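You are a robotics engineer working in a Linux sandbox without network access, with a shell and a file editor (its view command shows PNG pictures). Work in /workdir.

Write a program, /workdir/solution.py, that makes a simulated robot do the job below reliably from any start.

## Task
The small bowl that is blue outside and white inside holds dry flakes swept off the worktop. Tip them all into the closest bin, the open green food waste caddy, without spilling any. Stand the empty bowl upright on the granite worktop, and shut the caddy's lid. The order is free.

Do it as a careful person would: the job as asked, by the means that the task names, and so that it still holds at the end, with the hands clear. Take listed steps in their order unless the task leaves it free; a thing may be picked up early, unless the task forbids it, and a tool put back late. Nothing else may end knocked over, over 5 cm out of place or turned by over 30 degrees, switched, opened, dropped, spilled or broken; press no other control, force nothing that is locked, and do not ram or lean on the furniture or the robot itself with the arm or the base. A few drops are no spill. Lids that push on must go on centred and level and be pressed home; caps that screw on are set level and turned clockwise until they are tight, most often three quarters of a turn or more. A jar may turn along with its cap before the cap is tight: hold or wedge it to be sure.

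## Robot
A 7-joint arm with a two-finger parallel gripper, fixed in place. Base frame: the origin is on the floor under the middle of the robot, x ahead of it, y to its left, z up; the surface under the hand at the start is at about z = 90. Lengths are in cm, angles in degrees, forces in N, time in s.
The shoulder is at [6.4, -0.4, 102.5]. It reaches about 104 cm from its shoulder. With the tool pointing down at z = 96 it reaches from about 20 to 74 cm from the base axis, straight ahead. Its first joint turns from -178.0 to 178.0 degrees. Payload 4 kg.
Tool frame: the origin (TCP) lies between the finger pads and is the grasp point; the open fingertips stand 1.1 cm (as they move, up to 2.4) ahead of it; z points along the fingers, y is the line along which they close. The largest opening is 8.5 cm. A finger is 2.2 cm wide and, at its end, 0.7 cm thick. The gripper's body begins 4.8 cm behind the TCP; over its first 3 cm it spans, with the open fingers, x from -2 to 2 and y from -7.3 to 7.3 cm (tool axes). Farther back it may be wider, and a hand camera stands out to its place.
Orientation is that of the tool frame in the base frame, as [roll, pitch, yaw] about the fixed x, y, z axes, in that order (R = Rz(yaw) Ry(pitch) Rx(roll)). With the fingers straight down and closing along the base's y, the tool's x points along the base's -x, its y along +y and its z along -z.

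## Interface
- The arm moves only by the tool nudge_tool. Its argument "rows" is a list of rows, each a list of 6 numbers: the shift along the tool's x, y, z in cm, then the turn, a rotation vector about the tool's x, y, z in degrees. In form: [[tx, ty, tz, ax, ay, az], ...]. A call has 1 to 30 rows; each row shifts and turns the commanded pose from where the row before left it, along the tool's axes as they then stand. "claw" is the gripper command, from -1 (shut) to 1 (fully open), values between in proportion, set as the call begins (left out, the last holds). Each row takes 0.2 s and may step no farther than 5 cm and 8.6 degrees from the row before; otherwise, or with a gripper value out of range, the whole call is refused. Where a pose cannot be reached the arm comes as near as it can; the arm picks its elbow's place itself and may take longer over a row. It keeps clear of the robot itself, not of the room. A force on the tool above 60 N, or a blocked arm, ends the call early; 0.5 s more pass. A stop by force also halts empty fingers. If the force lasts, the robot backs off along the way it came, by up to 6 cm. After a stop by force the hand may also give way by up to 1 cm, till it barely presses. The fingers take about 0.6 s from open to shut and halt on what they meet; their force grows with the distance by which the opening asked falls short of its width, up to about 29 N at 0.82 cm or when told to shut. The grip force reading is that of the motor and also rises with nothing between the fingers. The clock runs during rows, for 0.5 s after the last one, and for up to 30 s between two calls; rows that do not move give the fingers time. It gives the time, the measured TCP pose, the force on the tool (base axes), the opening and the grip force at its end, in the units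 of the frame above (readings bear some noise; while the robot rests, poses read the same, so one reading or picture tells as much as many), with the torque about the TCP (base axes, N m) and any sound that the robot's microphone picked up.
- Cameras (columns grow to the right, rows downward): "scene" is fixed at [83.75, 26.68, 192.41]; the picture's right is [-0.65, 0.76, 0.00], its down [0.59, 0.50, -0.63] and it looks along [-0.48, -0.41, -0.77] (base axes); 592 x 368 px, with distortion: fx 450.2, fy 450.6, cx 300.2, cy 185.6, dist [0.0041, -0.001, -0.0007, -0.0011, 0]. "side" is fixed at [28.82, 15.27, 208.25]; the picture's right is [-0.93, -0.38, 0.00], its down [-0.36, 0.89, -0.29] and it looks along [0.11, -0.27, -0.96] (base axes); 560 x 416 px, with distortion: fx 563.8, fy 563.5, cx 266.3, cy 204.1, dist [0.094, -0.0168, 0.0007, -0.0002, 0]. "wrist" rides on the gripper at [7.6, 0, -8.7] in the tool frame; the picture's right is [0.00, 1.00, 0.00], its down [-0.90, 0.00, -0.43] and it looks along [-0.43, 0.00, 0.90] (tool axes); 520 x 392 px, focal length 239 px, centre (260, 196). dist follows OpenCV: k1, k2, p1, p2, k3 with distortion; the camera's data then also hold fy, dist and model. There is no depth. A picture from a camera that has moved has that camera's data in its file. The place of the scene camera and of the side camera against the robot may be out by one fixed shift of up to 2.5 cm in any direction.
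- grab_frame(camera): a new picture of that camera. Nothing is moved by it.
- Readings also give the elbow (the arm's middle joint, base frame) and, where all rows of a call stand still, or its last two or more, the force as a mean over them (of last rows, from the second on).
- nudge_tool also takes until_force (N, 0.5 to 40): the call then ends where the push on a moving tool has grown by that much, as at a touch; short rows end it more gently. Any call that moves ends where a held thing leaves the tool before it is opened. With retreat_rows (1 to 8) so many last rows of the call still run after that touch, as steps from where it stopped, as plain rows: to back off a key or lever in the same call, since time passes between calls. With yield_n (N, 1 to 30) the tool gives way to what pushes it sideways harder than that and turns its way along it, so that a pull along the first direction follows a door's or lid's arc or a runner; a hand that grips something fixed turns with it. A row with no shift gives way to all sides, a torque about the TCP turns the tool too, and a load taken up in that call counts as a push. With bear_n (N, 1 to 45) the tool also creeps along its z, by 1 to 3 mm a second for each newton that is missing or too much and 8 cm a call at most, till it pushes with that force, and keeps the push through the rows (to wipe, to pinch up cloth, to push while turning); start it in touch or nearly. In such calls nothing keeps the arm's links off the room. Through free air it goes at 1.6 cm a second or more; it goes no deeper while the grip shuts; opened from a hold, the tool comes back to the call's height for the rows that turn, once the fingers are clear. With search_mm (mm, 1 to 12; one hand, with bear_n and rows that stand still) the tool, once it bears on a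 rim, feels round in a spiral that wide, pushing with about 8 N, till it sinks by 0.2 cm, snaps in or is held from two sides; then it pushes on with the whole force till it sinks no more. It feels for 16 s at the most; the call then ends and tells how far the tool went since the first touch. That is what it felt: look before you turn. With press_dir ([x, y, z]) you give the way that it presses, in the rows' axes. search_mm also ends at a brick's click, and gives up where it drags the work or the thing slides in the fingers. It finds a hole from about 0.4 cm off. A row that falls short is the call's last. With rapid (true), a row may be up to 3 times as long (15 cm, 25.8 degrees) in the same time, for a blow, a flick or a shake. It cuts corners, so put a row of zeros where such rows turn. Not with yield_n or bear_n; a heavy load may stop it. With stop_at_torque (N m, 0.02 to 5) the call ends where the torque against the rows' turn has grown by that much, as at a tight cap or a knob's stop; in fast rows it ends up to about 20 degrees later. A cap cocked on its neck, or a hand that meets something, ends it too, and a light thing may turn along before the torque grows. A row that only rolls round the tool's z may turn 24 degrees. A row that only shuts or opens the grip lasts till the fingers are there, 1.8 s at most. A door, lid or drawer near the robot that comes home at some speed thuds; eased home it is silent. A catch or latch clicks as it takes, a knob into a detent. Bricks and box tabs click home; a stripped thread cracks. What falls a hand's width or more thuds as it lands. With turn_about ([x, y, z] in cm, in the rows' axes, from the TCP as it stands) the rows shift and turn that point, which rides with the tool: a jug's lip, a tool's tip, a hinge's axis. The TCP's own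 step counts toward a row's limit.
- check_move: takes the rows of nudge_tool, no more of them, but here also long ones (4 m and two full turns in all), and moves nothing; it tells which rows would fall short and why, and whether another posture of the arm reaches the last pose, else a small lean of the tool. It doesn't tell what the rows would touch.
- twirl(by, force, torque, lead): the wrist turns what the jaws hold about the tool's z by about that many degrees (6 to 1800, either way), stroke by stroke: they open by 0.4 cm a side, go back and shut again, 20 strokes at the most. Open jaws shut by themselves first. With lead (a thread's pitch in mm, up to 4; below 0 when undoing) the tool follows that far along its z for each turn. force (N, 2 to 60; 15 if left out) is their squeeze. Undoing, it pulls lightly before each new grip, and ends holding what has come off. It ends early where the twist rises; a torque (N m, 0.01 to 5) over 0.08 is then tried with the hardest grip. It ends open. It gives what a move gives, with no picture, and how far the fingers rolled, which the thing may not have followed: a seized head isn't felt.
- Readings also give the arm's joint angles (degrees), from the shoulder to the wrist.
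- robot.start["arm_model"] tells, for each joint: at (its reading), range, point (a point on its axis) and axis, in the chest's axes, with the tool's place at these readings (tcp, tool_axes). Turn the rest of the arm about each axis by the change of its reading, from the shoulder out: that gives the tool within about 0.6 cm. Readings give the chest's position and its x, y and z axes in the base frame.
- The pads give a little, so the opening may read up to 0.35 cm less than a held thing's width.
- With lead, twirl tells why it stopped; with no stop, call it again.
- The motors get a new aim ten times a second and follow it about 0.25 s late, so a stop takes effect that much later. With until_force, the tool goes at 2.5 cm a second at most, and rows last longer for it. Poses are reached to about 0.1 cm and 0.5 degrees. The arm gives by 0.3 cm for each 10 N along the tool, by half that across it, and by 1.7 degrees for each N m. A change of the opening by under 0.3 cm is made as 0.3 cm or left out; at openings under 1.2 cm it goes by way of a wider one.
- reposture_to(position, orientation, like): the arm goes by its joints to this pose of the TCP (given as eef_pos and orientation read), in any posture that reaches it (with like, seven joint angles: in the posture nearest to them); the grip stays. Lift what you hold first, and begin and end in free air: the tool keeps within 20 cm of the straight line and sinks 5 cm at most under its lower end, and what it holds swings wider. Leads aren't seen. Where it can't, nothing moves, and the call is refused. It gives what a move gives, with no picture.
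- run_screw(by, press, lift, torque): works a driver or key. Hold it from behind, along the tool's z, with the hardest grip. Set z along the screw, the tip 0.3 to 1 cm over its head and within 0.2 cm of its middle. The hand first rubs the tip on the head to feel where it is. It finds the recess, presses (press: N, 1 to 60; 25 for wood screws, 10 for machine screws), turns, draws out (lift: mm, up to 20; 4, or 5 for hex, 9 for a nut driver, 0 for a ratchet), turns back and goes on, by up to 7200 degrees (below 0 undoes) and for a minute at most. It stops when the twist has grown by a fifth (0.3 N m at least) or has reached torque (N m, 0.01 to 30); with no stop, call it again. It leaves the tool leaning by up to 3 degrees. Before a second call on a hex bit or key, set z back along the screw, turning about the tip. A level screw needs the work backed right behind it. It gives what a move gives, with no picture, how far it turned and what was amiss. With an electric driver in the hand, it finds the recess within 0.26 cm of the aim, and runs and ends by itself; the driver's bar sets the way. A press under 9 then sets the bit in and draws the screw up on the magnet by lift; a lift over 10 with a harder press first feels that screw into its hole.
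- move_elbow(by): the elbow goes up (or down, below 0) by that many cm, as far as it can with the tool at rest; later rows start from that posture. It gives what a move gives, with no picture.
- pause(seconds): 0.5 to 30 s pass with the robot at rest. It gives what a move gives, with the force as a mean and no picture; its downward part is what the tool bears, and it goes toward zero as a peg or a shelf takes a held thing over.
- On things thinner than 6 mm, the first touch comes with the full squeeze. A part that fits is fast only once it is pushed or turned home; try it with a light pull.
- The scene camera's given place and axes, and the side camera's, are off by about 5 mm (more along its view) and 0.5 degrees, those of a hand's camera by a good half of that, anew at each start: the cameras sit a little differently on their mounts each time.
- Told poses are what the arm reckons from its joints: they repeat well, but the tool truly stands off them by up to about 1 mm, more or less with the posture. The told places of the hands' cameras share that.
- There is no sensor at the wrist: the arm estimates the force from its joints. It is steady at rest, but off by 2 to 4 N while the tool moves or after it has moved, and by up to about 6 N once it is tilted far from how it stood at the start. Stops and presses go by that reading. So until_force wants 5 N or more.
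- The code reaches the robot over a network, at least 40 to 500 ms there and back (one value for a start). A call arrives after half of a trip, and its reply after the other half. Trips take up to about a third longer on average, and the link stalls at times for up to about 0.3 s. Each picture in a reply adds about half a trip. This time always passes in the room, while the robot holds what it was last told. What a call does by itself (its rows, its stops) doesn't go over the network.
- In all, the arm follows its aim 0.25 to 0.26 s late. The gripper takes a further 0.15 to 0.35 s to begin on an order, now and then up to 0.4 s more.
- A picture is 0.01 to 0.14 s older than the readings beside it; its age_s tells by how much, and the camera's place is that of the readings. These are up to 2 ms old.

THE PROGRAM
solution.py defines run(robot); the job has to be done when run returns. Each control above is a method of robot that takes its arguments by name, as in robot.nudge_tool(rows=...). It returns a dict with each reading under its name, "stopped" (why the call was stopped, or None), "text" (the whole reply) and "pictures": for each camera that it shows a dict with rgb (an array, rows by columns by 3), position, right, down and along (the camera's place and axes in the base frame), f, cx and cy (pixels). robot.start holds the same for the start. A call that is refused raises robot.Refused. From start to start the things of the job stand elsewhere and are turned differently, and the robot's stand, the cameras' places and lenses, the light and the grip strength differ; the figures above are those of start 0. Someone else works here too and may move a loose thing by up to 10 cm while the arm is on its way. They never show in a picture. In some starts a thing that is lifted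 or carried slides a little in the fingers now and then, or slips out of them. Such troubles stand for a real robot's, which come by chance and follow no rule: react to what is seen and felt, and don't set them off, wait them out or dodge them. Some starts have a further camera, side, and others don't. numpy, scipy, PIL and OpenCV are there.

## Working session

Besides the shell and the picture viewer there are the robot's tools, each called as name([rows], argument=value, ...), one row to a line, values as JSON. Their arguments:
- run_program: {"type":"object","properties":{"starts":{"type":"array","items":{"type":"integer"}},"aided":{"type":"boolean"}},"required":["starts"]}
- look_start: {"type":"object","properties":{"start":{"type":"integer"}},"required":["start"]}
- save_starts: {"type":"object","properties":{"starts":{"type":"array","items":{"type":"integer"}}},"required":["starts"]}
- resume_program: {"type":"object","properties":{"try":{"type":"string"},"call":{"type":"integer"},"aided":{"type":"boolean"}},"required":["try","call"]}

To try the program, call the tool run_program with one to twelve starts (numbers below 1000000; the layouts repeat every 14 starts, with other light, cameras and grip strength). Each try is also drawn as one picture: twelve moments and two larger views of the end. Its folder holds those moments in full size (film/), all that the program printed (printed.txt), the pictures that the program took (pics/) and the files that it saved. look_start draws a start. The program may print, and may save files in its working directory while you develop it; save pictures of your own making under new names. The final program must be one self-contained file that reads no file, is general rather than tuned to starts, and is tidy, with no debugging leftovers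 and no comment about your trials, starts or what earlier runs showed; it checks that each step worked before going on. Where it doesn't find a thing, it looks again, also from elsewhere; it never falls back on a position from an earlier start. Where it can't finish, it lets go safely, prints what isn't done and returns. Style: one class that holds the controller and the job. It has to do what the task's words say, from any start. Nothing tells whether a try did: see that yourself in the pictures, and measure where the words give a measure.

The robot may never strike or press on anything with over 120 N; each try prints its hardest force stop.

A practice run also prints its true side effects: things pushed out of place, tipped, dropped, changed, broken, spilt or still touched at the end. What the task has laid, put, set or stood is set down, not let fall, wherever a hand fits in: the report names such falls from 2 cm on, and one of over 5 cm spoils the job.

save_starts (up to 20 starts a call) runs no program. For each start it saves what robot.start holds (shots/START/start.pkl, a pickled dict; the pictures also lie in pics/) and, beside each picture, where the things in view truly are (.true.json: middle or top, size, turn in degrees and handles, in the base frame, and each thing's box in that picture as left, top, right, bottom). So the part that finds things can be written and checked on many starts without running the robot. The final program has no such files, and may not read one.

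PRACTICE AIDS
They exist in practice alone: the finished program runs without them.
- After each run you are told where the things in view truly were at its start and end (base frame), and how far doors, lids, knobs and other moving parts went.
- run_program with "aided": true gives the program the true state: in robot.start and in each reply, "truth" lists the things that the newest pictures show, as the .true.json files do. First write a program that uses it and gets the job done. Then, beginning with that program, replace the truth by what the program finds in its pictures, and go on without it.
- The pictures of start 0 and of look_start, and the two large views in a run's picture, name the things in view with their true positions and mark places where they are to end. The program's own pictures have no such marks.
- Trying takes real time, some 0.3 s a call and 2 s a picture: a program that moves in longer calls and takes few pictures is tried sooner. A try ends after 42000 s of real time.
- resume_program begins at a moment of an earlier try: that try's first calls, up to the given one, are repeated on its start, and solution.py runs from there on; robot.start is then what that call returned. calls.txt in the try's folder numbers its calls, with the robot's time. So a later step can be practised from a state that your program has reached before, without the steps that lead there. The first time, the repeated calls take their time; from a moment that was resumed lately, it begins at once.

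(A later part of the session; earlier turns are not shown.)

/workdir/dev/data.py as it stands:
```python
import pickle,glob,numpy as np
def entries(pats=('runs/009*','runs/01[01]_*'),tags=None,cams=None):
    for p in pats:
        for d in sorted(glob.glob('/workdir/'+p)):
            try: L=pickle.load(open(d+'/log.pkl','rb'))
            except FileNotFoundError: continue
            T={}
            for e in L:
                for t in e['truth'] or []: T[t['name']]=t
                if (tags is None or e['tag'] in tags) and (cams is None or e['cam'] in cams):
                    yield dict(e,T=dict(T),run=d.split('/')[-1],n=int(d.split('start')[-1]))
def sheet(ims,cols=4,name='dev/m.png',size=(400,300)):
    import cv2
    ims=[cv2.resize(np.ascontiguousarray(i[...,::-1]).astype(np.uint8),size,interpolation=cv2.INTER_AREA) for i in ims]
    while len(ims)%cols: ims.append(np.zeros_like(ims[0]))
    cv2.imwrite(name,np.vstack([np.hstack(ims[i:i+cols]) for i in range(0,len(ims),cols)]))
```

```bash
cd /workdir && cat src/e_job.py
```

```text
    # ---- Finding the things and keeping track of them ----

    def face(self, points):
        """Take the empty hand to where its camera sees these points."""
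        self.back_off()
        self.travel(self.plan_view(points))

    def sweep(self):
        """Views of the worktop: first from here, then from one stance after another."""
        yield self.look()
        for y in (-40, -5, 30):
            self.face(ring(20, 0, 8) + [62, y, WORKTOP])
            yield self.look()

    def find_caddy(self):
        for views in self.sweep():
            self.caddy, match = self.spot_caddy(views)
            if match < 0.5:
                continue
            self.face(np.concatenate(self.caddy_solids(self.caddy, self.lid))[::3])
            caddy, match = self.fit_caddy(self.look("wrist"), self.caddy, 14, 40)
            if match > 0.7:
                self.caddy = caddy
                for name in self.camera_shifts.keys() - {"wrist"}:
                    self.align_camera(*self.look(name))
                self.caddy, _ = self.fit_caddy(self.look(), self.caddy, 4, 12)
                return
        raise Trouble("no open green caddy is to be seen")

    def find_bowl(self):
        for views in self.sweep():
            score, place = max((found for view in views for found in self.spot_bowls(view)), key=lambda found: found[0])
            if score > 0.85:
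                self.bowl = place
                return
        raise Trouble("the bowl isn't to be seen upright on the worktop")

    def watch_caddy(self):
        """Check the caddy's place. Tells whether it has moved."""
        views = self.look()
        before = self.green_match(views)(self.caddy, self.lid)
        caddy, match = self.fit_caddy(views, self.caddy, 16, 50)
        caddy, match = self.fit_caddy(views, caddy, 5, 15)
        moved = match > max(before + 0.04, 0.7) and length((caddy - self.caddy) / [1, 1, 5]) > 1
        if moved:
            self.caddy = caddy
        return moved

    def watch_lid(self):
        """Check the lid's angle. Tells whether the lid is down."""
        match = self.green_match(self.look())
        angle = max(range(LID_AJAR, LID_OPEN + 1, 5), key=lambda lid: match(self.caddy, lid))
        if match(self.caddy, angle) > match(self.caddy, self.lid) + 0.06:
            self.lid = angle
        return self.lid < 20

    def watch_standing_bowl(self):
        """Check the bowl's place from the hand. Tells how far off it was, which is endless if it isn't seen."""
        place, match = self.fit_bowl(*self.look("wrist"), self.bowl, 13)
        if match < 0.45:
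            return np.inf
        off, self.bowl = length(place - self.bowl), place
        return off

    def watch_held_bowl(self):
        """Check how the bowl sits in the fingers. Tells whether it has slid."""
        if self.reading["opening"] < 0.1:
            self.grip = None
            raise Trouble("the bowl slipped out of the fingers")
        grip, match = self.fit_held_bowl(*self.look("wrist"), self.first_grip)
        old, new = ((self.bowl_shell() - place) @ axes for place, axes in (self.grip, grip))
        slid = match > 0.35 and length(new - old).mean() > 1.1
        if slid:
            self.grip = grip
        return slid

    def flakes_left(self):
        """Make sure that the bowl stands upright on the worktop. Tells whether there are flakes in it."""
        if self.watch_standing_bowl() > 5:
            self.back_off()
            self.find_bowl()
            self.face(self.bowl + self.bowl_shell())
            if self.watch_standing_bowl() > 13:
                raise Trouble("the bowl isn't to be seen upright on the worktop")
        self.to_do.discard(STAND)
        return self.flake_area(*self.look("wrist"), self.bowl) > FLAKE_AREA

    # ---- The bowl ----

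    def go(self, posture):
        if not self.travel(posture):
            raise Trouble("the arm found no free way")

    def reach_over_bowl(self):
        """Plan the bowl's way and take the hand to its beginning."""
        self.back_off()
        self.set_opening(RIM_OPENING)
        for _ in range(4):
            self.watch_caddy()
            self.plan, price = self.plan_job()
            if price > MOST_COST:
                raise Trouble("the arm has no safe way to pour")
            self.go(self.fetch(self.plan)[1][0])
            off = self.watch_standing_bowl()
            if off < 3 and not self.watch_caddy():
                return
            if off > 13:
                self.find_bowl()
        raise Trouble("the bowl isn't where it was seen")

    def pick_bowl(self):
        """Come down astride the rim along the bowl's wall, and pinch the wall."""
        grip = self.rim_grip(self.plan["side"][0], self.plan["slant"][0])
        middles, frames = (part[0] for part in self.lift_path(self.plan))
        places, axes = self.tool_path(middles, frames, grip)
        near = places[0] + 6 * frames[0] @ UP_THE_WALL
        if not self.move([places[2], near], axes[:2], 0.7) or self.watch_standing_bowl() > 1.2:
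            self.move(places[-1], axes[-1], 0.7)
            raise Trouble("the bowl isn't under the fingers")
        astride = self.move(places[0] + self.bowl - middles[0], axes[0], 0.4) and self.watch_standing_bowl() < 1.4
        if astride:
            self.set_opening(0)
        if not astride or not 0.6 < self.reading["opening"] < 2:
            self.leave_bowl(frames[0])
            raise Trouble("the fingers missed the bowl's wall")
        self.grip = self.first_grip = grip
        self.bowl = vec(*self.held_bowl()[0][:2], self.bowl[2])
        self.to_do.add(STAND)
        self.lead(*(part[0, 1:] for part in self.lift_path(self.plan)), 0.6)
        self.watch_held_bowl()
        self.watch_caddy()

    def lead(self, middles, frames, pace):
        """Take the held bowl through these poses. Tells whether it got to the last one."""
        return self.move(*self.tool_path(middles, frames, self.grip), pace)

    def carry(self, route):
        """Take the held bowl along a route, which is planned anew whenever something has shifted."""
        for _ in range(6):
            middles, frames = route()
            distance = length(np.diff(middles, axis=0)).sum()
            for leg in np.array_split(np.arange(len(middles)), 1 + distance // 25):
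                arrived = self.lead(middles[leg], frames[leg], 0.8)
                if self.watch_held_bowl() | self.watch_caddy() or not arrived:
                    break
            else:
                return
        raise Trouble("the bowl's way is blocked")

    def pour(self, fussy):
        """Tip the bowl over the caddy till it is seen to be empty. If fussy, give up a grip that has slid far."""
        def route():
            swing = np.degrees(Rotation.from_matrix(self.grip[1] @ self.first_grip[1].T).magnitude())
            if fussy and (swing > 20 or self.reading["opening"] < 0.6):
                raise Trouble("the bowl slid in the fingers")
            return self.route_to_caddy()

        for effort in range(3):
            self.carry(route)
            if self.watch_lid():
                raise Trouble("the caddy's lid is down")
            self.tip(effort)
            self.watch_held_bowl()
            if self.flake_area(*self.look("wrist"), *self.held_bowl()) < FLAKE_AREA:
                self.to_do.discard(TIP)
                return
        raise Trouble("flakes are left in the bowl")

    def tip(self, effort):
        """Tilt the bowl, shake the last flakes off its lip and level it again."""
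        for extra in range(8 * effort, -1, -4):
            path = self.tilt_path(self.plan, np.append(TILTS[:-1], POUR_TILT + extra))
            if self.laden_cost(self.joints(), *path, self.grip)[0] < MOST_COST / 2:
                break
        middles, frames = (part[0] for part in path)
        going = self.lead(middles[:5], frames[:5], 0.8)
        if self.watch_held_bowl():
            going &= self.laden_cost(self.joints(), middles[None, 4:], frames[None, 4:], self.grip)[0][0] < MOST_COST
        if going and not self.watch_caddy() and self.lead(middles[4:], frames[4:], 0.5):
            jerk = np.append((1.2 + effort) * self.grip[1][2], np.zeros(3))
            self.nudge([-jerk, jerk] * 2)
        reached = np.abs(lean(frames[..., 2]) - lean(self.held_bowl()[1][:, 2])).argmin()
        self.lead(middles[reached::-1], frames[reached::-1], 1.0)

    def put_back(self):
        """Stand the bowl where it stood: lower it till the worktop bears it, then let go."""
        self.carry(self.route_back)
        self.shift((2 - self.foot_height()) * Z, 0.4)
        for _ in range(3):
            self.shift(-(max(self.foot_height(), 0) + 1.2) * Z, 0.06, until_force=5)
            self.watch_held_bowl()
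            if self.foot_height() < 0.8:
                break
        middle, frame = self.held_bowl()
        self.bowl, self.grip = vec(*middle[:2], self.bowl[2]), None
        self.leave_bowl(frame)

    def foot_height(self):
        middle, frame = self.held_bowl()
        return middle[2] + (self.bowl_shell() @ frame[2]).min() - WORKTOP

    def leave_bowl(self, frame):
        self.set_opening(RIM_OPENING)
        place, axes = self.pose()
        rise = vec(self.plan["lift_x"][0], self.plan["lift_y"][0], LIFT)
        self.move([place + 5 * frame @ UP_THE_WALL, place + rise], [axes, axes], 0.6)

    def empty_bowl(self):
        self.find_bowl()
        for attempt in range(6):
            try:
                self.reach_over_bowl()
                self.pick_bowl()
                self.pour(fussy=attempt < 2)
            except Trouble as trouble:
                print(f"Setback: {trouble}.")
            try:
                if self.grip is not None:
                    self.put_back()
            except Trouble:
                if self.grip is not None:
                    raise
            if not self.flakes_left():
                return
            self.to_do.add(TIP)
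        raise Trouble("the bowl couldn't be emptied")

    # ---- The lid ----

    def reach_lid(self, *stroke):
        """Take the shut fingers to the beginning of a stroke on the lid. Gives the stroke's poses."""
        self.watch_caddy()
        for _ in range(3):
            self.back_off()
            posture, places, axes = self.plan_lid_stroke(*stroke)
            self.go(posture)
            if not self.watch_caddy():
                return places, axes
        raise Trouble("the caddy isn't where it was seen")

    def push_lid_over(self):
        self.move(*self.reach_lid(np.linspace(self.lid + 16, max(self.lid - 46, 10), 8), (12, 17.5), 7, 85), 0.3)
        if not self.watch_lid():
            raise Trouble("the lid is still up")

    def press_lid_home(self):
        """Press on the lid a little harder each time, till its catch clicks."""
        places, axes = self.reach_lid(np.linspace(22, 0, 3), (14, 15), 3, 40)
        idle = self.reading["ft_force"][2]
        for height in np.arange(1.2, -3, -0.3):
            self.move(places[-1] + height * Z, axes[-1], 0.25)
            if self.clicked or self.reading["stopped"] or self.reading["ft_force"][2] - idle > MOST_PRESS:
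                break
        self.move(places[0], axes[0], 0.5)
        self.back_off(room=14)
        if not (self.clicked and self.watch_lid()):
            raise Trouble("the lid's catch didn't take")

    def shut_lid(self):
        self.set_opening(0)
        self.clicked = False
        for _ in range(3):
            try:
                if not self.watch_lid():
                    self.push_lid_over()
                self.press_lid_home()
                self.to_do.discard(SHUT)
                return
            except Trouble as trouble:
                print(f"Setback: {trouble}.")
        raise Trouble("the lid couldn't be shut")

    # ---- The whole job ----

    def let_go(self):
        """Set down what is held and take the hand clear."""
        try:
            if self.grip is not None:
                self.put_back()
            self.back_off(room=14)
        except (Trouble, self.robot.Refused) as trouble:
            print(f"The hand stays where it is: {trouble}.")

    def run(self):
        try:
            self.find_caddy()
            self.empty_bowl()
            self.shut_lid()
        except (Trouble, self.robot.Refused) as trouble:
            print(f"Giving up: {trouble}.")
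            self.let_go()
        print("Not done: " + "; ".join(sorted(self.to_do)) + "." if self.to_do else "The job is done.")


def run(robot):
    CaddyJob(robot).run()
```

```bash
cd /workdir && ls runs | tail -30; cat dev/build.sh dev/pr.sh dev/spy.py dev/trace.py; cat dev/mock.py
```

```text
010_start4
010_start5
010_start6
010_start7
011_start10
011_start11
011_start12
011_start13
011_start14
011_start8
011_start9
012_start2
013_start14
014_start13
015_start14
016_start100
016_start11
016_start4
017_start101
017_start102
017_start103
017_start104
017_start105
017_start106
017_start107
017_start108
017_start109
017_start110
017_start111
017_start112
#!/bin/sh
cd /workdir
if [ "$1" = trace ]; then cat src/*.py dev/spy.py dev/trace.py > solution.py; else cat src/*.py > solution.py; fi
python3 -c "exec(open('solution.py').read())"
#!/bin/sh
# compact view of a printed log
sed -E 's/\[ ?-?[0-9]+( +-?[0-9]+){6}\] \|//; s/\[.mean force[^]]*\].\]//; s/stopped in row ([0-9]+): (.{40}).*/STOP \1 \2/; s/ lid 108.0//; s/, /,/g' $1/printed.txt | grep -v '^ *$' | cut -c1-190

import pickle
fm=lambda c:' '.join(f'{k}={v[0]:.{0 if abs(v[0])>10 else 1}f}' for k,v in c.items())
class Spy:
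    def __init__(s,robot):
        s.r=robot; s.start=robot.start; s.Refused=robot.Refused; s.T={}; s.log=[]; s.tag=''; s.last=robot.start; s.note(robot.start)
    def note(s,r):
        for t in r.get('truth') or []: s.T[t['name']]=t
    def __getattr__(s,name):
        def call(**kw):
            try: r=getattr(s.r,name)(**kw)
            except s.Refused as e: print('REFUSED',name,e); raise
            s.note(r)
            if name=='grab_frame':
                s.log.append(dict(tag=s.tag,cam=kw['camera'],pic=r['pictures'][kw['camera']],truth=r.get('truth'),reading={k:v for k,v in s.last.items() if k not in('pictures','truth')}))
            elif 'eef_pos' in r:
                s.last=r; b=s.T.get('cereal bowl',{})
                known=('time_s','eef_pos','orientation','ft_force','moment','opening','grip_force','joint','elbow','chest')
                print(' ',name[:5],r['time_s'],r['eef_pos'],'F',r['ft_force'],'op',r['opening'],r['grip_force'],np.round(r['joint angles']).astype(int),'| bowl',b.get('centre'),b.get('tilt'),'lid',s.T.get('food waste caddy lid',{}).get('now'),r['stopped'] or '',[l for l in r['text'].split('\n') if not l.startswith(known)] or '')
            return r
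        return call

_run=run
def run(robot):
    r=Spy(robot); np.set_printoptions(precision=1,suppress=True)
    def short(x):
        if isinstance(x,dict): return fm({k:v for k,v in x.items() if str(k)[:3] not in('out','in_')}) if 'place' not in x else 'view'
        if isinstance(x,(tuple,list)): return '('+', '.join(short(y) for y in x)+')'
        if isinstance(x,np.ndarray): return str(x) if x.size<8 else '..'
        return '%.2f'%x if isinstance(x,float) else str(x)
    def wrapm(name,show):
        raw=CaddyJob.__dict__[name]; static=isinstance(raw,staticmethod); f=getattr(CaddyJob,name)
        def g(*a,**k):
            old=r.tag; r.tag=name
            if not show: print('>>',name)
            try: out=f(*a,**k)
            finally: r.tag=old
            if show and not(show==2 and not out): print('   #',name,short(out))
            return out
        setattr(CaddyJob,name,staticmethod(g) if static else g)
    for n in 'find_caddy find_bowl reach_over_bowl pick_bowl pour tip put_back flakes_left push_lid_over press_lid_home let_go'.split(): wrapm(n,0)
    for n in 'spot_caddy watch_standing_bowl fit_held_bowl plan_job revise_plan watch_lid'.split(): wrapm(n,1)
    for n in 'watch_caddy watch_held_bowl'.split(): wrapm(n,2)
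    j=CaddyJob(r)
    try: j.run(); print('end',j.caddy,j.bowl)
    finally: pickle.dump(r.log,open('log.pkl','wb')); print(' '*3000)
exec(open('/workdir/dev/lib.py').read())
# kinematic mock with flat-shaded pictures, for smoke tests of the logic
class Mock:
    class Refused(Exception): pass
    def __init__(s,n,events=None,bowl_off=(0,0),caddy_off=(0,0,0),side=True):
        s.start=dict(start(n)); T=truth(n)
        if not side: s.start['pictures']={k:v for k,v in s.start['pictures'].items() if k!='side'}
        s.j=j=CaddyJob(s); s.q=j.joints(); s.op=8.5; s.full=True; s.events=events or (lambda m:None); s.n=0; s.t=0
        j.caddy=np.array([*T['food waste caddy']['centre'][:2],T['food waste caddy']['yaw']-90])+caddy_off; s.bowl=(np.array([*T['cereal bowl']['centre'][:2],96.8])+[*bowl_off,0],np.eye(3))
        p,A=j.pose(); w=s.start['pictures']['wrist']; s.lens=(w['position']-p)@A; s.opt=np.array([w['right'],w['down'],w['along']])@A; s.near=[99,99]; s.held=0; s.lim=99
        s.noise=np.random.default_rng(0).integers(60,220,(500,600,1)).repeat(3,2).astype(np.uint8)
    def rd(s,**k):
        p,A,_,_=s.j.forward(s.q); s.j.reading=dict(dict(stopped=None,eef_pos=p.tolist(),orientation=Rotation.from_matrix(A).as_euler('xyz',degrees=True).tolist(),opening=s.op,ft_force=[0,0,0],text=''),**{'joint angles':s.q.tolist()},**k); return s.j.reading
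    def step(s):
        j=s.j; s.rd(); b=j.body(s.q); d=j.caddy_distance(b)-RADII; lo,hi=j.model['range'].T; s.lim=min(s.lim,(s.q-lo).min(),(hi-s.q).min())
        if s.op==0 and d[0]<.3:
            if j.lid>50: j.lid=3
            elif b[0,2]<111.7: j.lid=0; return 'click'
        elif s.op>0: s.near[0]=min(s.near[0],d.min()) if s.n>3 else 99
        if j.grip is not None:
            s.bowl=j.held_bowl(); s.near[1]=min(s.near[1],j.caddy_distance(s.bowl[0]+j.bowl_shell()@s.bowl[1].T).min())
            if lean(s.bowl[1][:,2])>125: s.full=False
    def nudge_tool(s,rows,claw=None,until_force=None):
        j=s.j; s.n+=1; rows=np.array(rows); assert 0<len(rows)<=30 and length(rows[:,:3]).max()<=5 and length(rows[:,3:]).max()<=8.6,rows
        p,A=j.pose(); out={}; s.t+=.2*len(rows)+.6; s.held+=(.2*len(rows)+.6)*(j.grip is not None)
        if claw is not None:
            s.op=(claw+1)*4.25; j.grip=None; s.bowl=(vec(*s.bowl[0][:2],96.8),np.eye(3))
            if claw==-1 and abs(length(p-s.bowl[0])-7.3)<1.5: s.op=1.2; F=turn(Z,bearing(s.bowl[0]-p)); j.grip=((p-s.bowl[0])@F,F.T@A)
        for r in rows:
            p=p+A@r[:3]; A=A@Rotation.from_rotvec(r[3:],degrees=True).as_matrix(); s.q=np.clip(j.settle(s.q,p,A,4),*j.model['range'].T)
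            if s.step(): out['heard']='click'
            if length(j.pose()[0]-p)>1: print('   SHORT',s.q.round()); break
            if until_force and j.grip is not None and j.foot_height()<0: out['stopped']='force'; break
        s.events(s); return s.rd(**out)
    def reposture_to(s,position,orientation,like):
        q0=s.q; s.n+=1; s.t+=np.abs(like-q0).max()/19+.6
        for u in np.linspace(0,1,10): s.q=q0+u*(like-q0); s.step()
        s.events(s); return s.rd()
    def grab_frame(s,camera):
        j=s.j; pic=dict(s.start['pictures'][camera]); p,A=j.pose()
        if camera=='wrist': pic['position']=p+A@s.lens; pic['right'],pic['down'],pic['along']=s.opt@A.T
        v=j.read_picture(camera,pic); im=s.noise[:v['size'][0],:v['size'][1]].copy(); m,F=s.bowl
        def caddy(): im[silhouette(v,*j.caddy_solids(j.caddy,j.lid))]=(50,110,50)
        def bowl():
            im[silhouette(v,m+j.bowl_shell()@F.T)]=(30,70,160)
            if (v['place']-m)@F[:,2]>0:
                mouth=silhouette(v,m+ring(7.25,0,60)@F.T); im[mouth]=235
                if s.full: im[mouth&silhouette(v,m+ring(3.3,-5,12)@F.T)]=(170,110,30)
        for f in (caddy,bowl)[::1 if length(v['place']-m)<length(v['place']-[*j.caddy[:2],105]) else -1]: f()
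        im[~v['shown']]=40; pic['rgb']=im; return dict(pictures={camera:pic})
def go(n,**k):
    m=Mock(n,**k); t=time.time(); run(m); print('  start',n,'near',np.round(m.near,1),'lim %.0f'%m.lim,'held %.0fs robot %.0fs cpu %.0fs'%(m.held,m.t,time.time()-t),flush=True)
if __name__=='__main__':
    for n in sys.argv[1:]: go(int(n))
```

```bash
cd /workdir && cat dev/lib.py dev/slides.py; dev/pr.sh runs/017_start103 | head -120
```

```text
import sys,time,os; sys.path.insert(0,'/workdir/dev'); os.chdir('/workdir')
from data import *; from truth import start,truth
exec(''.join(open('src/'+f).read() for f in sorted(os.listdir('src')) if f.endswith('.py')))
class R: pass
_s={}
def job(e):
    n=e['n']%14 if e['n']>19 else e['n']
    if n not in _s: _s[n]=start(n)
    r=R(); r.start=_s[n]; j=CaddyJob(r); j.reading=e['reading']; T=e['T']; j.camera_shifts={k:np.zeros(3) for k in('scene','side','wrist')}
    if T: j.caddy=np.array([*T['food waste caddy']['centre'][:2],T['food waste caddy']['yaw']-90]); j.lid=T['food waste caddy lid']['now']; j.bowl=np.array([*T['cereal bowl']['centre'][:2],96.8])
    return j
def outline(im,mask,col):
    cs,_=cv2.findContours(mask.astype(np.uint8),cv2.RETR_LIST,cv2.CHAIN_APPROX_NONE); cv2.drawContours(im,cs,-1,col,1)
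exec(open('/workdir/dev/lib.py').read())
last=None
for e in entries(sys.argv[1:],tags=['watch_held_bowl'],cams=['wrist']):
    j=job(e); p,A=j.pose(); rel=(e['T']['cereal bowl']['centre']-p)@A; r=e['reading']
    if e['run']!=last: last=e['run']; r0=rel; t0=r['time_s']; print('\n'+last[4:],'gf%.0f'%r['grip_force'],end=' ')
    print(f"| {r['time_s']-t0:.0f}s",' '.join('%.1f'%x for x in rel-r0),r['opening'],end=' ')
>> find_caddy
   # spot_caddy ([ 64.8  -0.9 -23.3],0.86)
  nudge 3.2 [29.45,-13.38,112.94] F [0.8,0.5,0.3] op 8.52 0.0  bowl [64.1,-26.2,93.4] 0  
  repos 6.1 [17.63,-30.46,119.69] F [1.3,2.0,-0.4] op 8.52 0.1  bowl [64.1,-26.2,93.4] 0  
  repos 11.4 [43.65,-27.77,132.75] F [-0.1,1.0,-0.1] op 8.52 0.0  bowl [64.1,-26.2,93.4] 0  
  repos 14.4 [48.21,-15.89,126.76] F [0.9,1.1,0.4] op 8.52 0.0  bowl [64.1,-26.2,93.4] 0  
>> find_bowl
>> reach_over_bowl
  nudge 19.4 [48.14,-15.87,126.76] F [1.0,1.2,0.3] op 4.04 0.0  bowl [64.1,-26.2,93.4] 0  
   # plan_job (side=-1.0 heading=96 slant=27 swivel=17 lip=-21 twist=6.7 veer=0.7 hover=2.5 gap=3.8 aim_x=0.4 aim_y=-0.1 round=61 lift_x=1.0 lift_y=-0.4 sway=-10,3.81)
  repos 32.7 [54.61,-19.41,119.62] F [1.0,1.8,1.0] op 4.04 0.0  bowl [64.1,-26.2,93.4] 0  
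  repos 34.6 [58.19,-24.78,115.25] F [1.2,1.7,-0.1] op 4.04 0.0  bowl [64.1,-26.2,93.4] 0  
  repos 36.5 [59.53,-31.08,114.76] F [0.9,0.5,0.8] op 4.04 0.0  bowl [64.1,-26.2,93.4] 0  
   # watch_standing_bowl 0.39
>> pick_bowl
  nudge 40.1 [56.56,-31.62,101.4] F [0.8,2.0,1.2] op 4.04 0.0  bowl [64.1,-26.2,93.4] 0  
   # watch_standing_bowl 0.17
  nudge 42.2 [58.48,-30.27,95.77] F [0.3,0.9,0.7] op 4.04 0.2  bowl [64.1,-26.2,93.4] 0  
   # watch_standing_bowl 0.29
  nudge 44.5 [58.44,-30.3,95.72] F [0.4,0.6,0.0] op 1.24 21.7  bowl [64.3,-26.1,93.5] 0  
  nudge 47.9 [59.32,-30.8,114.76] F [0.9,1.1,-2.5] op 1.24 21.6  bowl [65.2,-26.6,112.6] 1  
   # fit_held_bowl (([-7.4  0.5 -0.8],..),0.78)
>> pour
   # revise_plan 1.31
  nudge 53.1 [63.43,-17.25,120.98] F [0.9,0.2,-2.7] op 1.24 21.8  bowl [63.1,-10.0,118.9] 2  
   # fit_held_bowl (([-7.5  0.5 -1. ],..),0.75)
   # watch_lid False
>> tip
  nudge 58.5 [65.75,-11.09,125.66] F [0.9,-0.5,-2.9] op 1.2 22.0 [  8  36   4  29  35 101  22] | bowl [63.9,-9.0,118.7] 57  
   # fit_held_bowl (([-7.6  0.5 -0.8],..),0.77)
  nudge 65.2 [68.66,6.29,123.22] F [0.3,-0.9,-2.2] op 1.12 21.9  bowl [65.7,0.3,119.6] 130  
  nudge 67.4 [68.64,6.29,123.33] F [1.0,1.1,-2.3] op 1.08 22.1  bowl [66.0,0.1,119.6] 128  
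  nudge 72.5 [63.54,-17.25,120.91] F [1.8,0.6,-2.0] op 1.08 21.9  bowl [63.8,-9.9,118.8] 7  
   # fit_held_bowl (([-7.1  0.5 -1.2],..),0.78)
   # watch_held_bowl True
>> put_back
   # revise_plan 1.41
  nudge 76.3 [59.47,-24.85,118.65] F [2.2,0.8,-3.1] op 1.08 21.8  bowl [63.9,-19.1,116.0] 1  
   # fit_held_bowl (([-7.2  0.5 -0.6],..),0.72)
  nudge 80.6 [57.93,-28.98,100.33] F [0.5,0.4,-2.6] op 0.96 21.8  bowl [64.9,-26.4,96.4] 7  
   # fit_held_bowl (([-7.6  0.5 -0.2],..),0.73)
   # watch_held_bowl True
   # revise_plan 4.07
  nudge 87.9 [43.67,-23.36,130.09] F [1.3,0.5,-3.4] op 0.96 21.8  bowl [51.2,-22.3,126.6] 2  
   # fit_held_bowl (([-8.2  0.5  0.9],..),0.65)
   # watch_held_bowl True
   # revise_plan 2.04
  nudge 91.8 [40.98,-25.58,132.63] F [0.6,1.0,-2.2] op 0.96 21.6  bowl [48.3,-24.1,128.7] 5  
   # fit_held_bowl (([-7.9  0.5  0.2],..),0.71)
  nudge 96.4 [54.83,-27.97,102.49] F [1.0,0.3,-1.9] op 0.4 18.4  bowl [61.7,-26.5,96.8] 9  
   # fit_held_bowl (([-8.7  0.6  1.9],..),0.73)
   # watch_held_bowl True
   # revise_plan 5.31
  nudge 101.5 [49.19,-25.98,132.11] F [1.1,-0.3,-2.9] op 0.6 21.4  bowl [55.6,-24.3,125.2] 18  
   # fit_held_bowl (([-8.3  0.5  1.4],..),0.68)
   # watch_held_bowl True
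   # revise_plan 1.64
  nudge 105.2 [50.42,-23.46,135.51] F [1.6,1.0,0.5] op 0.0 14.8  bowl [33.6,-14.1,76.2] 165 STOP 8 the held thing left the tool; the comman
>> flakes_left
   # watch_standing_bowl inf
>> find_bowl
  repos 109.5 [47.9,-29.98,128.95] F [1.9,1.1,1.3] op 0.0 14.8  bowl [21.3,-8.3,8.0] 0  
  repos 111.5 [43.63,-35.54,122.25] F [1.9,0.8,0.0] op 0.0 14.8  bowl [21.3,-8.3,8.0] 0  
  repos 113.7 [38.02,-39.57,115.28] F [1.6,1.6,0.5] op 0.0 14.6  bowl [21.3,-8.3,8.0] 0  
  repos 118.3 [42.13,-19.84,114.6] F [1.1,0.9,1.2] op 0.0 14.7  bowl [21.3,-8.3,8.0] 0  
  repos 122.5 [52.61,-15.87,133.17] F [0.0,0.8,0.7] op 0.0 15.5  bowl [21.3,-8.3,8.0] 0  
  repos 125.7 [46.75,25.75,137.44] F [1.6,0.3,-0.5] op 0.0 15.0  bowl [21.3,-8.3,8.0] 0  
  repos 128.2 [40.55,17.2,116.82] F [1.5,0.5,1.0] op 0.0 14.9 [  4 -18 -11 111 -17  48  19] | bowl [21.3,-8.3,8.0] 0  
Giving up: the bowl isn't to be seen upright on the worktop.
>> let_go
  nudge 131.5 [30.57,15.3,120.2] F [0.6,0.1,-0.4] op 0.0 15.5 [  7 -32  -8 111 -16  62  15] | bowl [21.3,-8.3,8.0] 0  
Not done: shut the caddy's lid; stand the bowl on the worktop.
end [ 65.   -1.5 -20.9] [ 64.4 -26.2  96.8]
```

```bash
cd /workdir && export OMP_NUM_THREADS=1 OPENBLAS_NUM_THREADS=1; python3 dev/slides.py 'runs/016*' 'runs/017*'; echo; dev/pr.sh runs/016_start4 | sed -n '12,80p'
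```

```text
start100 gf21 | 0s 0.0 0.0 0.0 1.21 | 6s 0.1 0.1 0.1 1.21 | 13s 0.1 0.1 -0.0 1.21 | 28s 0.2 0.0 0.1 1.21 | 32s 0.1 0.0 0.2 1.21 | 38s 0.0 0.0 0.2 1.21 | 45s 0.0 -0.0 0.1 1.21 
start11 gf20 | 0s 0.0 0.0 0.0 1.27 | 4s 0.1 0.1 -0.1 1.27 | 9s 0.0 0.0 -0.0 1.27 | 15s 0.1 0.0 -0.1 1.27 | 28s 0.7 -0.6 -0.2 1.13 | 32s 0.8 -0.6 -0.3 1.13 | 36s 0.8 -0.6 -0.3 1.13 | 43s 0.8 -0.8 -0.4 1.13 
start4 gf33 | 0s 0.0 0.0 0.0 1.15 | 4s 0.0 -0.1 0.1 1.15 | 8s -0.1 0.0 0.0 1.15 | 12s -0.0 -0.0 0.1 1.15 | 18s 0.0 -0.1 0.1 1.15 | 32s 0.1 -0.1 0.6 1.08 | 36s -0.3 -0.1 1.1 1.0 | 40s -0.8 -0.8 2.3 0.36 | 45s -1.1 -0.9 3.0 0.36 | 51s -1.1 -0.8 2.8 0.32 
start101 gf36 | 0s 0.0 0.0 0.0 1.27 | 6s 0.4 -0.1 0.3 1.25 | 11s 0.3 -0.0 0.3 1.25 | 19s 0.5 -0.2 0.2 1.25 | 35s 0.2 -0.5 0.4 1.08 | 39s 0.2 -0.4 0.3 1.08 | 45s 0.2 -0.4 0.3 1.08 | 50s -0.4 0.2 1.3 0.52 | 58s -0.5 0.2 1.4 0.52 | 64s -0.5 0.2 1.4 0.52 | 70s -0.6 0.3 1.6 0.48 | 77s -0.5 0.2 1.5 0.48 
start102 gf28 | 0s 0.0 0.0 0.0 1.37 | 4s -0.0 0.0 -0.0 1.37 | 9s -0.0 0.1 -0.0 1.37 | 13s 0.2 0.0 0.2 1.33 | 18s 0.3 -0.1 0.3 1.33 | 32s 1.4 0.7 -0.4 1.26 | 36s 1.3 0.7 -0.4 1.26 | 40s 1.2 0.7 -0.2 1.18 | 45s 1.0 0.5 0.1 1.26 | 50s 1.1 0.6 0.1 1.18 | 52s 1.2 0.6 0.0 1.18 | 54s 1.2 0.7 0.0 1.18 
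start103 gf22 | 0s 0.0 0.0 0.0 1.24 | 5s 0.1 -0.1 -0.2 1.24 | 11s 0.1 -0.1 -0.3 1.2 | 25s 0.6 -0.3 0.1 1.08 | 28s 0.6 -0.2 0.3 1.08 | 33s 0.7 -0.0 1.6 0.96 | 40s 0.7 -0.1 1.6 0.96 | 44s 0.7 -0.0 1.6 0.96 | 49s 0.1 0.8 3.1 0.4 | 54s -0.7 2.6 4.6 0.6 
start104 gf44 | 0s 0.0 0.0 0.0 1.25 | 4s 0.0 0.0 0.1 1.25 | 8s 0.1 0.0 0.2 1.25 | 12s 0.0 0.1 0.1 1.25 | 17s -0.0 0.1 0.1 1.25 | 30s 0.0 0.0 0.1 1.2 | 33s 0.1 0.1 0.2 1.2 | 36s 0.1 0.1 0.1 1.2 | 40s 0.0 0.1 0.1 1.2 | 44s 0.1 0.0 0.1 1.2 | 49s 0.0 0.1 0.1 1.2 
start105 gf25 | 0s 0.0 0.0 0.0 1.24 | 7s 0.4 -0.4 -0.1 1.08 | 15s -0.0 -0.4 0.6 0.92 | 32s -0.3 0.3 1.4 0.4 | 36s -0.3 0.3 1.4 0.4 | 42s -0.4 0.4 1.3 0.44 | 50s -0.3 0.3 1.1 0.4 
start106 gf31 | 0s 0.0 0.0 0.0 1.29 | 5s -0.0 0.1 0.1 1.29 | 9s 0.0 0.1 0.0 1.29 | 15s -0.3 0.5 0.4 1.29 | 29s 0.5 -0.2 0.0 1.23 | 35s 0.0 0.3 0.7 1.29 | 42s 0.0 0.4 0.9 1.29 | 46s -0.0 0.3 0.8 1.29 | 53s 0.2 0.3 0.6 1.29 
start107 gf27 | 0s 0.0 0.0 0.0 1.2 | 6s -0.1 -0.1 0.1 1.2 | 12s 0.1 -0.2 -0.1 1.16 | 29s 0.1 -0.3 -0.1 1.12 | 32s 0.1 -0.2 -0.1 1.12 | 36s 0.2 -0.2 0.0 1.12 | 42s 0.2 -0.2 -0.1 1.12 
start108 gf38 | 0s 0.0 0.0 0.0 1.25 | 4s -0.0 -0.1 0.0 1.25 | 7s -0.0 -0.0 -0.0 1.25 | 12s 0.1 0.1 0.2 1.2 | 26s 0.1 0.2 0.6 1.09 | 29s 0.0 0.1 0.6 1.09 | 33s -0.0 0.2 0.6 1.09 | 38s 0.0 0.2 0.6 1.09 
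start109 gf30 | 0s 0.0 0.0 0.0 1.23 | 4s 0.0 0.1 0.0 1.23 | 8s -0.0 0.1 0.0 1.23 | 13s -0.0 0.1 -0.1 1.23 | 27s 0.3 0.1 0.2 1.21 | 30s 0.2 0.1 0.2 1.21 | 34s 0.2 0.1 0.2 1.21 | 39s 0.2 0.1 0.2 1.21 
start110 gf40 | 0s 0.0 0.0 0.0 1.25 | 4s 0.0 0.0 0.1 1.25 | 8s -0.0 -0.0 -0.0 1.25 | 11s -0.1 0.0 0.1 1.25 | 16s -0.0 -0.0 0.0 1.25 | 28s 0.0 -0.0 0.0 1.25 | 32s -0.1 0.0 0.1 1.25 | 35s 0.0 0.0 0.0 1.25 | 39s -0.1 -0.0 0.1 1.25 | 45s 0.0 -0.0 0.0 1.25 
start111 gf33 | 0s 0.0 0.0 0.0 1.12 | 6s 0.1 -0.0 0.0 1.12 | 11s 0.1 -0.0 -0.0 1.12 | 18s 0.1 -0.0 0.0 1.12 | 32s 0.2 0.1 -0.0 1.12 | 36s 0.2 0.0 0.0 1.12 | 41s 0.1 0.0 0.0 1.12 | 45s 0.2 -0.1 -0.0 1.12 | 52s 0.1 -0.1 0.1 1.12 
start112 gf26 | 0s 0.0 0.0 0.0 1.28 | 5s -0.0 0.1 0.1 1.28 | 10s 0.0 0.1 -0.0 1.28 | 16s 0.2 0.1 -0.2 1.24 | 30s 0.3 -0.1 -0.1 1.24 | 35s 0.3 -0.0 -0.2 1.24 | 41s 0.3 0.0 -0.1 1.24 | 47s 0.3 -0.0 -0.1 1.24 
>> pick_bowl
  nudge 42.9 [59.34,-28.48,101.45] F [2.6,-0.6,1.7] op 4.04 0.1  bowl [66.9,-33.7,93.4] 0  
   # watch_standing_bowl 0.46
  nudge 45.0 [60.51,-29.48,95.79] F [-1.2,1.5,1.6] op 4.04 0.0  bowl [66.9,-33.7,93.4] 0  
   # watch_standing_bowl 0.06
  nudge 47.6 [60.51,-29.49,95.86] F [-0.6,0.7,-0.5] op 1.15 32.4  bowl [67.1,-33.1,94.0] 7  
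  nudge 51.0 [60.05,-28.37,114.73] F [0.4,0.7,-2.8] op 1.15 33.0  bowl [66.6,-32.0,113.0] 7  
   # fit_held_bowl (([-7.3 -0.5 -0.9],..),0.81)
   # watch_held_bowl True
>> pour
   # revise_plan 2.15
  nudge 55.4 [57.56,-16.31,121.49] F [0.5,0.9,-3.8] op 1.15 32.7  bowl [63.4,-20.6,119.0] 2  
   # fit_held_bowl (([-7.7 -0.5 -0.3],..),0.76)
  nudge 59.3 [54.41,4.24,122.72] F [0.3,1.2,-1.7] op 1.15 33.1  bowl [59.9,-0.5,120.2] 2  
   # fit_held_bowl (([-7.2 -0.5 -0.9],..),0.79)
  nudge 63.1 [49.88,20.45,121.79] F [1.1,-0.9,-1.3] op 1.15 32.6  bowl [55.5,15.8,119.3] 3  
   # fit_held_bowl (([-7.1 -0.5 -1.1],..),0.79)
   # watch_lid False
>> tip
  nudge 68.9 [58.12,19.73,126.26] F [0.1,0.3,-2.2] op 1.15 32.5  bowl [57.9,17.6,118.9] 58  
   # fit_held_bowl (([-7.  -0.5 -1.1],..),0.77)
  nudge 76.0 [67.72,4.98,123.44] F [-1.7,4.8,0.0] op 1.12 33.1  bowl [63.5,10.8,120.2] 132  
  nudge 77.5 [67.64,5.03,123.49] F [-1.8,3.0,-1.5] op 1.12 33.1  bowl [63.4,10.8,120.3] 132  
  nudge 82.8 [49.8,20.38,121.85] F [1.7,0.6,-1.8] op 1.08 33.2  bowl [55.7,15.9,118.9] 6  
   # fit_held_bowl (([-7.4 -0.5 -0.5],..),0.80)
>> put_back
   # revise_plan 1.99
  nudge 87.0 [57.3,1.6,120.72] F [0.5,1.2,-2.3] op 1.0 33.5  bowl [63.3,-2.9,117.3] 7  
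   # fit_held_bowl (([-7.2 -0.5 -0.5],..),0.79)
  nudge 91.2 [60.64,-20.81,117.96] F [0.6,1.8,-1.1] op 0.36 29.0  bowl [66.8,-24.5,113.0] 8  
   # fit_held_bowl (([-7.9 -0.5  1.3],..),0.77)
   # watch_held_bowl True
   # revise_plan 0.90
  nudge 95.9 [60.48,-28.26,102.82] F [2.2,2.2,-3.4] op 0.36 28.8  bowl [66.2,-33.3,97.8] 3  
   # fit_held_bowl (([-7.7 -0.5  1.1],..),0.76)
  nudge 98.8 [60.46,-28.23,100.05] F [0.5,1.1,-2.1] op 0.36 29.3  bowl [66.2,-33.2,95.0] 3  
  nudge 101.8 [60.41,-28.24,98.29] F [2.6,1.8,-0.8] op 0.32 29.0  bowl [66.2,-33.4,93.5] 2 STOP 11 the force on the tool changed by as much
   # fit_held_bowl (([-8.  -0.6  2. ],..),0.77)
  nudge 103.4 [60.45,-28.24,98.29] F [2.6,2.8,0.4] op 4.0 0.1  bowl [66.2,-33.3,93.4] 0  
  nudge 106.3 [60.3,-27.87,117.3] F [1.7,1.0,0.9] op 4.0 0.0  bowl [66.2,-33.3,93.4] 0  
>> flakes_left
   # watch_standing_bowl 0.15
  nudge 108.1 [60.29,-27.87,117.31] F [1.6,1.2,1.3] op 0.0 27.0  bowl [66.2,-33.3,93.4] 0  
   # watch_lid False
>> push_lid_over
  repos 115.0 [67.33,14.67,142.18] F [1.1,0.6,2.3] op 0.0 26.9  bowl [66.2,-33.3,93.4] 0  
  repos 117.8 [61.19,56.82,123.1] F [0.0,-0.1,2.5] op 0.0 26.3  bowl [66.2,-33.3,93.4] 0  
  repos 120.7 [59.01,33.27,118.11] F [0.2,5.1,0.4] op 0.0 26.6  bowl [66.2,-33.3,93.4] 0  
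  nudge 125.2 [56.73,21.04,121.33] F [1.5,5.8,0.7] op 0.0 26.5  bowl [66.2,-33.3,93.4] 0 lid 2.6  
   # watch_lid True
>> press_lid_home
  repos 129.7 [58.2,16.43,118.52] F [-0.3,4.3,1.2] op 0.0 26.6  bowl [66.2,-33.3,93.4] 0 lid 2.6  
  repos 131.4 [62.56,9.8,124.12] F [0.7,3.1,-1.4] op 0.0 26.2  bowl [66.2,-33.3,93.4] 0 lid 2.6  
  repos 133.2 [62.43,10.44,117.72] F [1.0,0.5,-0.4] op 0.0 26.6  bowl [66.2,-33.3,93.4] 0 lid 2.6  
  nudge 136.3 [62.0,8.49,113.75] F [2.3,1.2,0.6] op 0.0 26.6  bowl [66.2,-33.3,93.4] 0 lid 2.6  
  nudge 137.6 [62.04,8.47,113.42] F [1.5,1.4,0.9] op 0.0 26.7  bowl [66.2,-33.3,93.4] 0 lid 2.6  
  nudge 138.8 [62.06,8.5,113.27] F [2.6,1.3,2.7] op 0.0 26.4  bowl [66.2,-33.3,93.4] 0 lid 2.4  
  nudge 140.1 [62.06,8.47,113.09] F [2.7,0.1,6.7] op 0.0 26.8  bowl [66.2,-33.3,93.4] 0 lid 1.9  
  nudge 141.3 [62.04,8.45,112.64] F [2.4,-0.5,8.8] op 0.0 27.2  bowl [66.2,-33.3,93.4] 0 lid 0.1  ['heard: click']
  nudge 143.1 [62.32,10.58,117.25] F [-0.2,1.2,-0.1] op 0.0 26.7  bowl [66.2,-33.3,93.4] 0 lid -0.0  
  nudge 145.3 [52.35,4.17,132.28] F [1.1,0.6,-0.5] op 0.0 26.2  bowl [66.2,-33.3,93.4] 0 lid -0.0  
   # watch_lid True
The job is done.
end [ 63.3  13.  259.6] [ 66.6 -32.9  96.8]
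```

```bash
cd /workdir && head -30 runs/017_start103/calls.txt | cut -c1-150; ls runs/017_start103/pics | head -20; cat dev/tagm.py dev/data.py
```

```text
1 0.1 s grab_frame
2 0.3 s grab_frame
3 0.6 s grab_frame
4 3.2 s nudge_tool
5 6.1 s reposture_to
6 11.4 s reposture_to
7 14.4 s reposture_to
8 14.7 s grab_frame
9 14.9 s grab_frame
10 15.3 s grab_frame
11 15.6 s grab_frame
12 15.8 s grab_frame
13 16.0 s grab_frame
14 16.4 s grab_frame
15 16.7 s grab_frame
16 16.9 s grab_frame
17 19.4 s nudge_tool
18 19.5 s grab_frame
19 19.7 s grab_frame
20 20.0 s grab_frame
21 32.7 s reposture_to
22 34.6 s reposture_to
23 36.5 s reposture_to
24 36.7 s grab_frame
25 37.0 s grab_frame
26 37.2 s grab_frame
27 37.4 s grab_frame
28 40.1 s nudge_tool
29 40.2 s grab_frame
30 42.2 s nudge_tool
000_scene.json
000_scene.png
000_side.json
000_side.png
000_wrist.json
000_wrist.png
001_scene.json
001_scene.png
002_wrist.json
002_wrist.png
003_side.json
003_side.png
010_wrist.json
010_wrist.png
011_side.json
011_side.png
012_scene.json
012_scene.png
013_scene.json
013_scene.png
import pickle,sys,numpy as np,cv2,glob
tag,cam=sys.argv[1],sys.argv[2]; ims=[]
for d in sys.argv[3:]:
    for e in pickle.load(open(d+'/log.pkl','rb')):
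        if e['tag']==tag and e['cam']==cam:
            im=cv2.resize(np.ascontiguousarray(e['pic']['rgb'][...,::-1]).astype(np.uint8),(312,235),interpolation=cv2.INTER_AREA)
            b=[t for t in e['truth'] or [] if t['name']=='cereal bowl']
            cv2.putText(im,d.split('start')[-1]+(f" t{b[0]['tilt']}" if b else ''),(5,20),0,0.6,(0,0,255),2); ims.append(im)
while len(ims)%5: ims.append(np.zeros_like(ims[0]))
cv2.imwrite('dev/m.png',np.vstack([np.hstack(ims[i:i+5]) for i in range(0,len(ims),5)]))
import pickle,glob,numpy as np
def entries(pats=('runs/009*','runs/01[01]_*'),tags=None,cams=None):
    for p in pats:
        for d in sorted(glob.glob('/workdir/'+p)):
            try: L=pickle.load(open(d+'/log.pkl','rb'))
            except FileNotFoundError: continue
            T={}
            for e in L:
                for t in e['truth'] or []: T[t['name']]=t
                if (tags is None or e['tag'] in tags) and (cams is None or e['cam'] in cams):
                    yield dict(e,T=dict(T),run=d.split('/')[-1],n=int(d.split('start')[-1]))
def sheet(ims,cols=4,name='dev/m.png',size=(400,300)):
    import cv2
    ims=[cv2.resize(np.ascontiguousarray(i[...,::-1]).astype(np.uint8),size,interpolation=cv2.INTER_AREA) for i in ims]
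    while len(ims)%cols: ims.append(np.zeros_like(ims[0]))
    cv2.imwrite(name,np.vstack([np.hstack(ims[i:i+cols]) for i in range(0,len(ims),cols)]))
```

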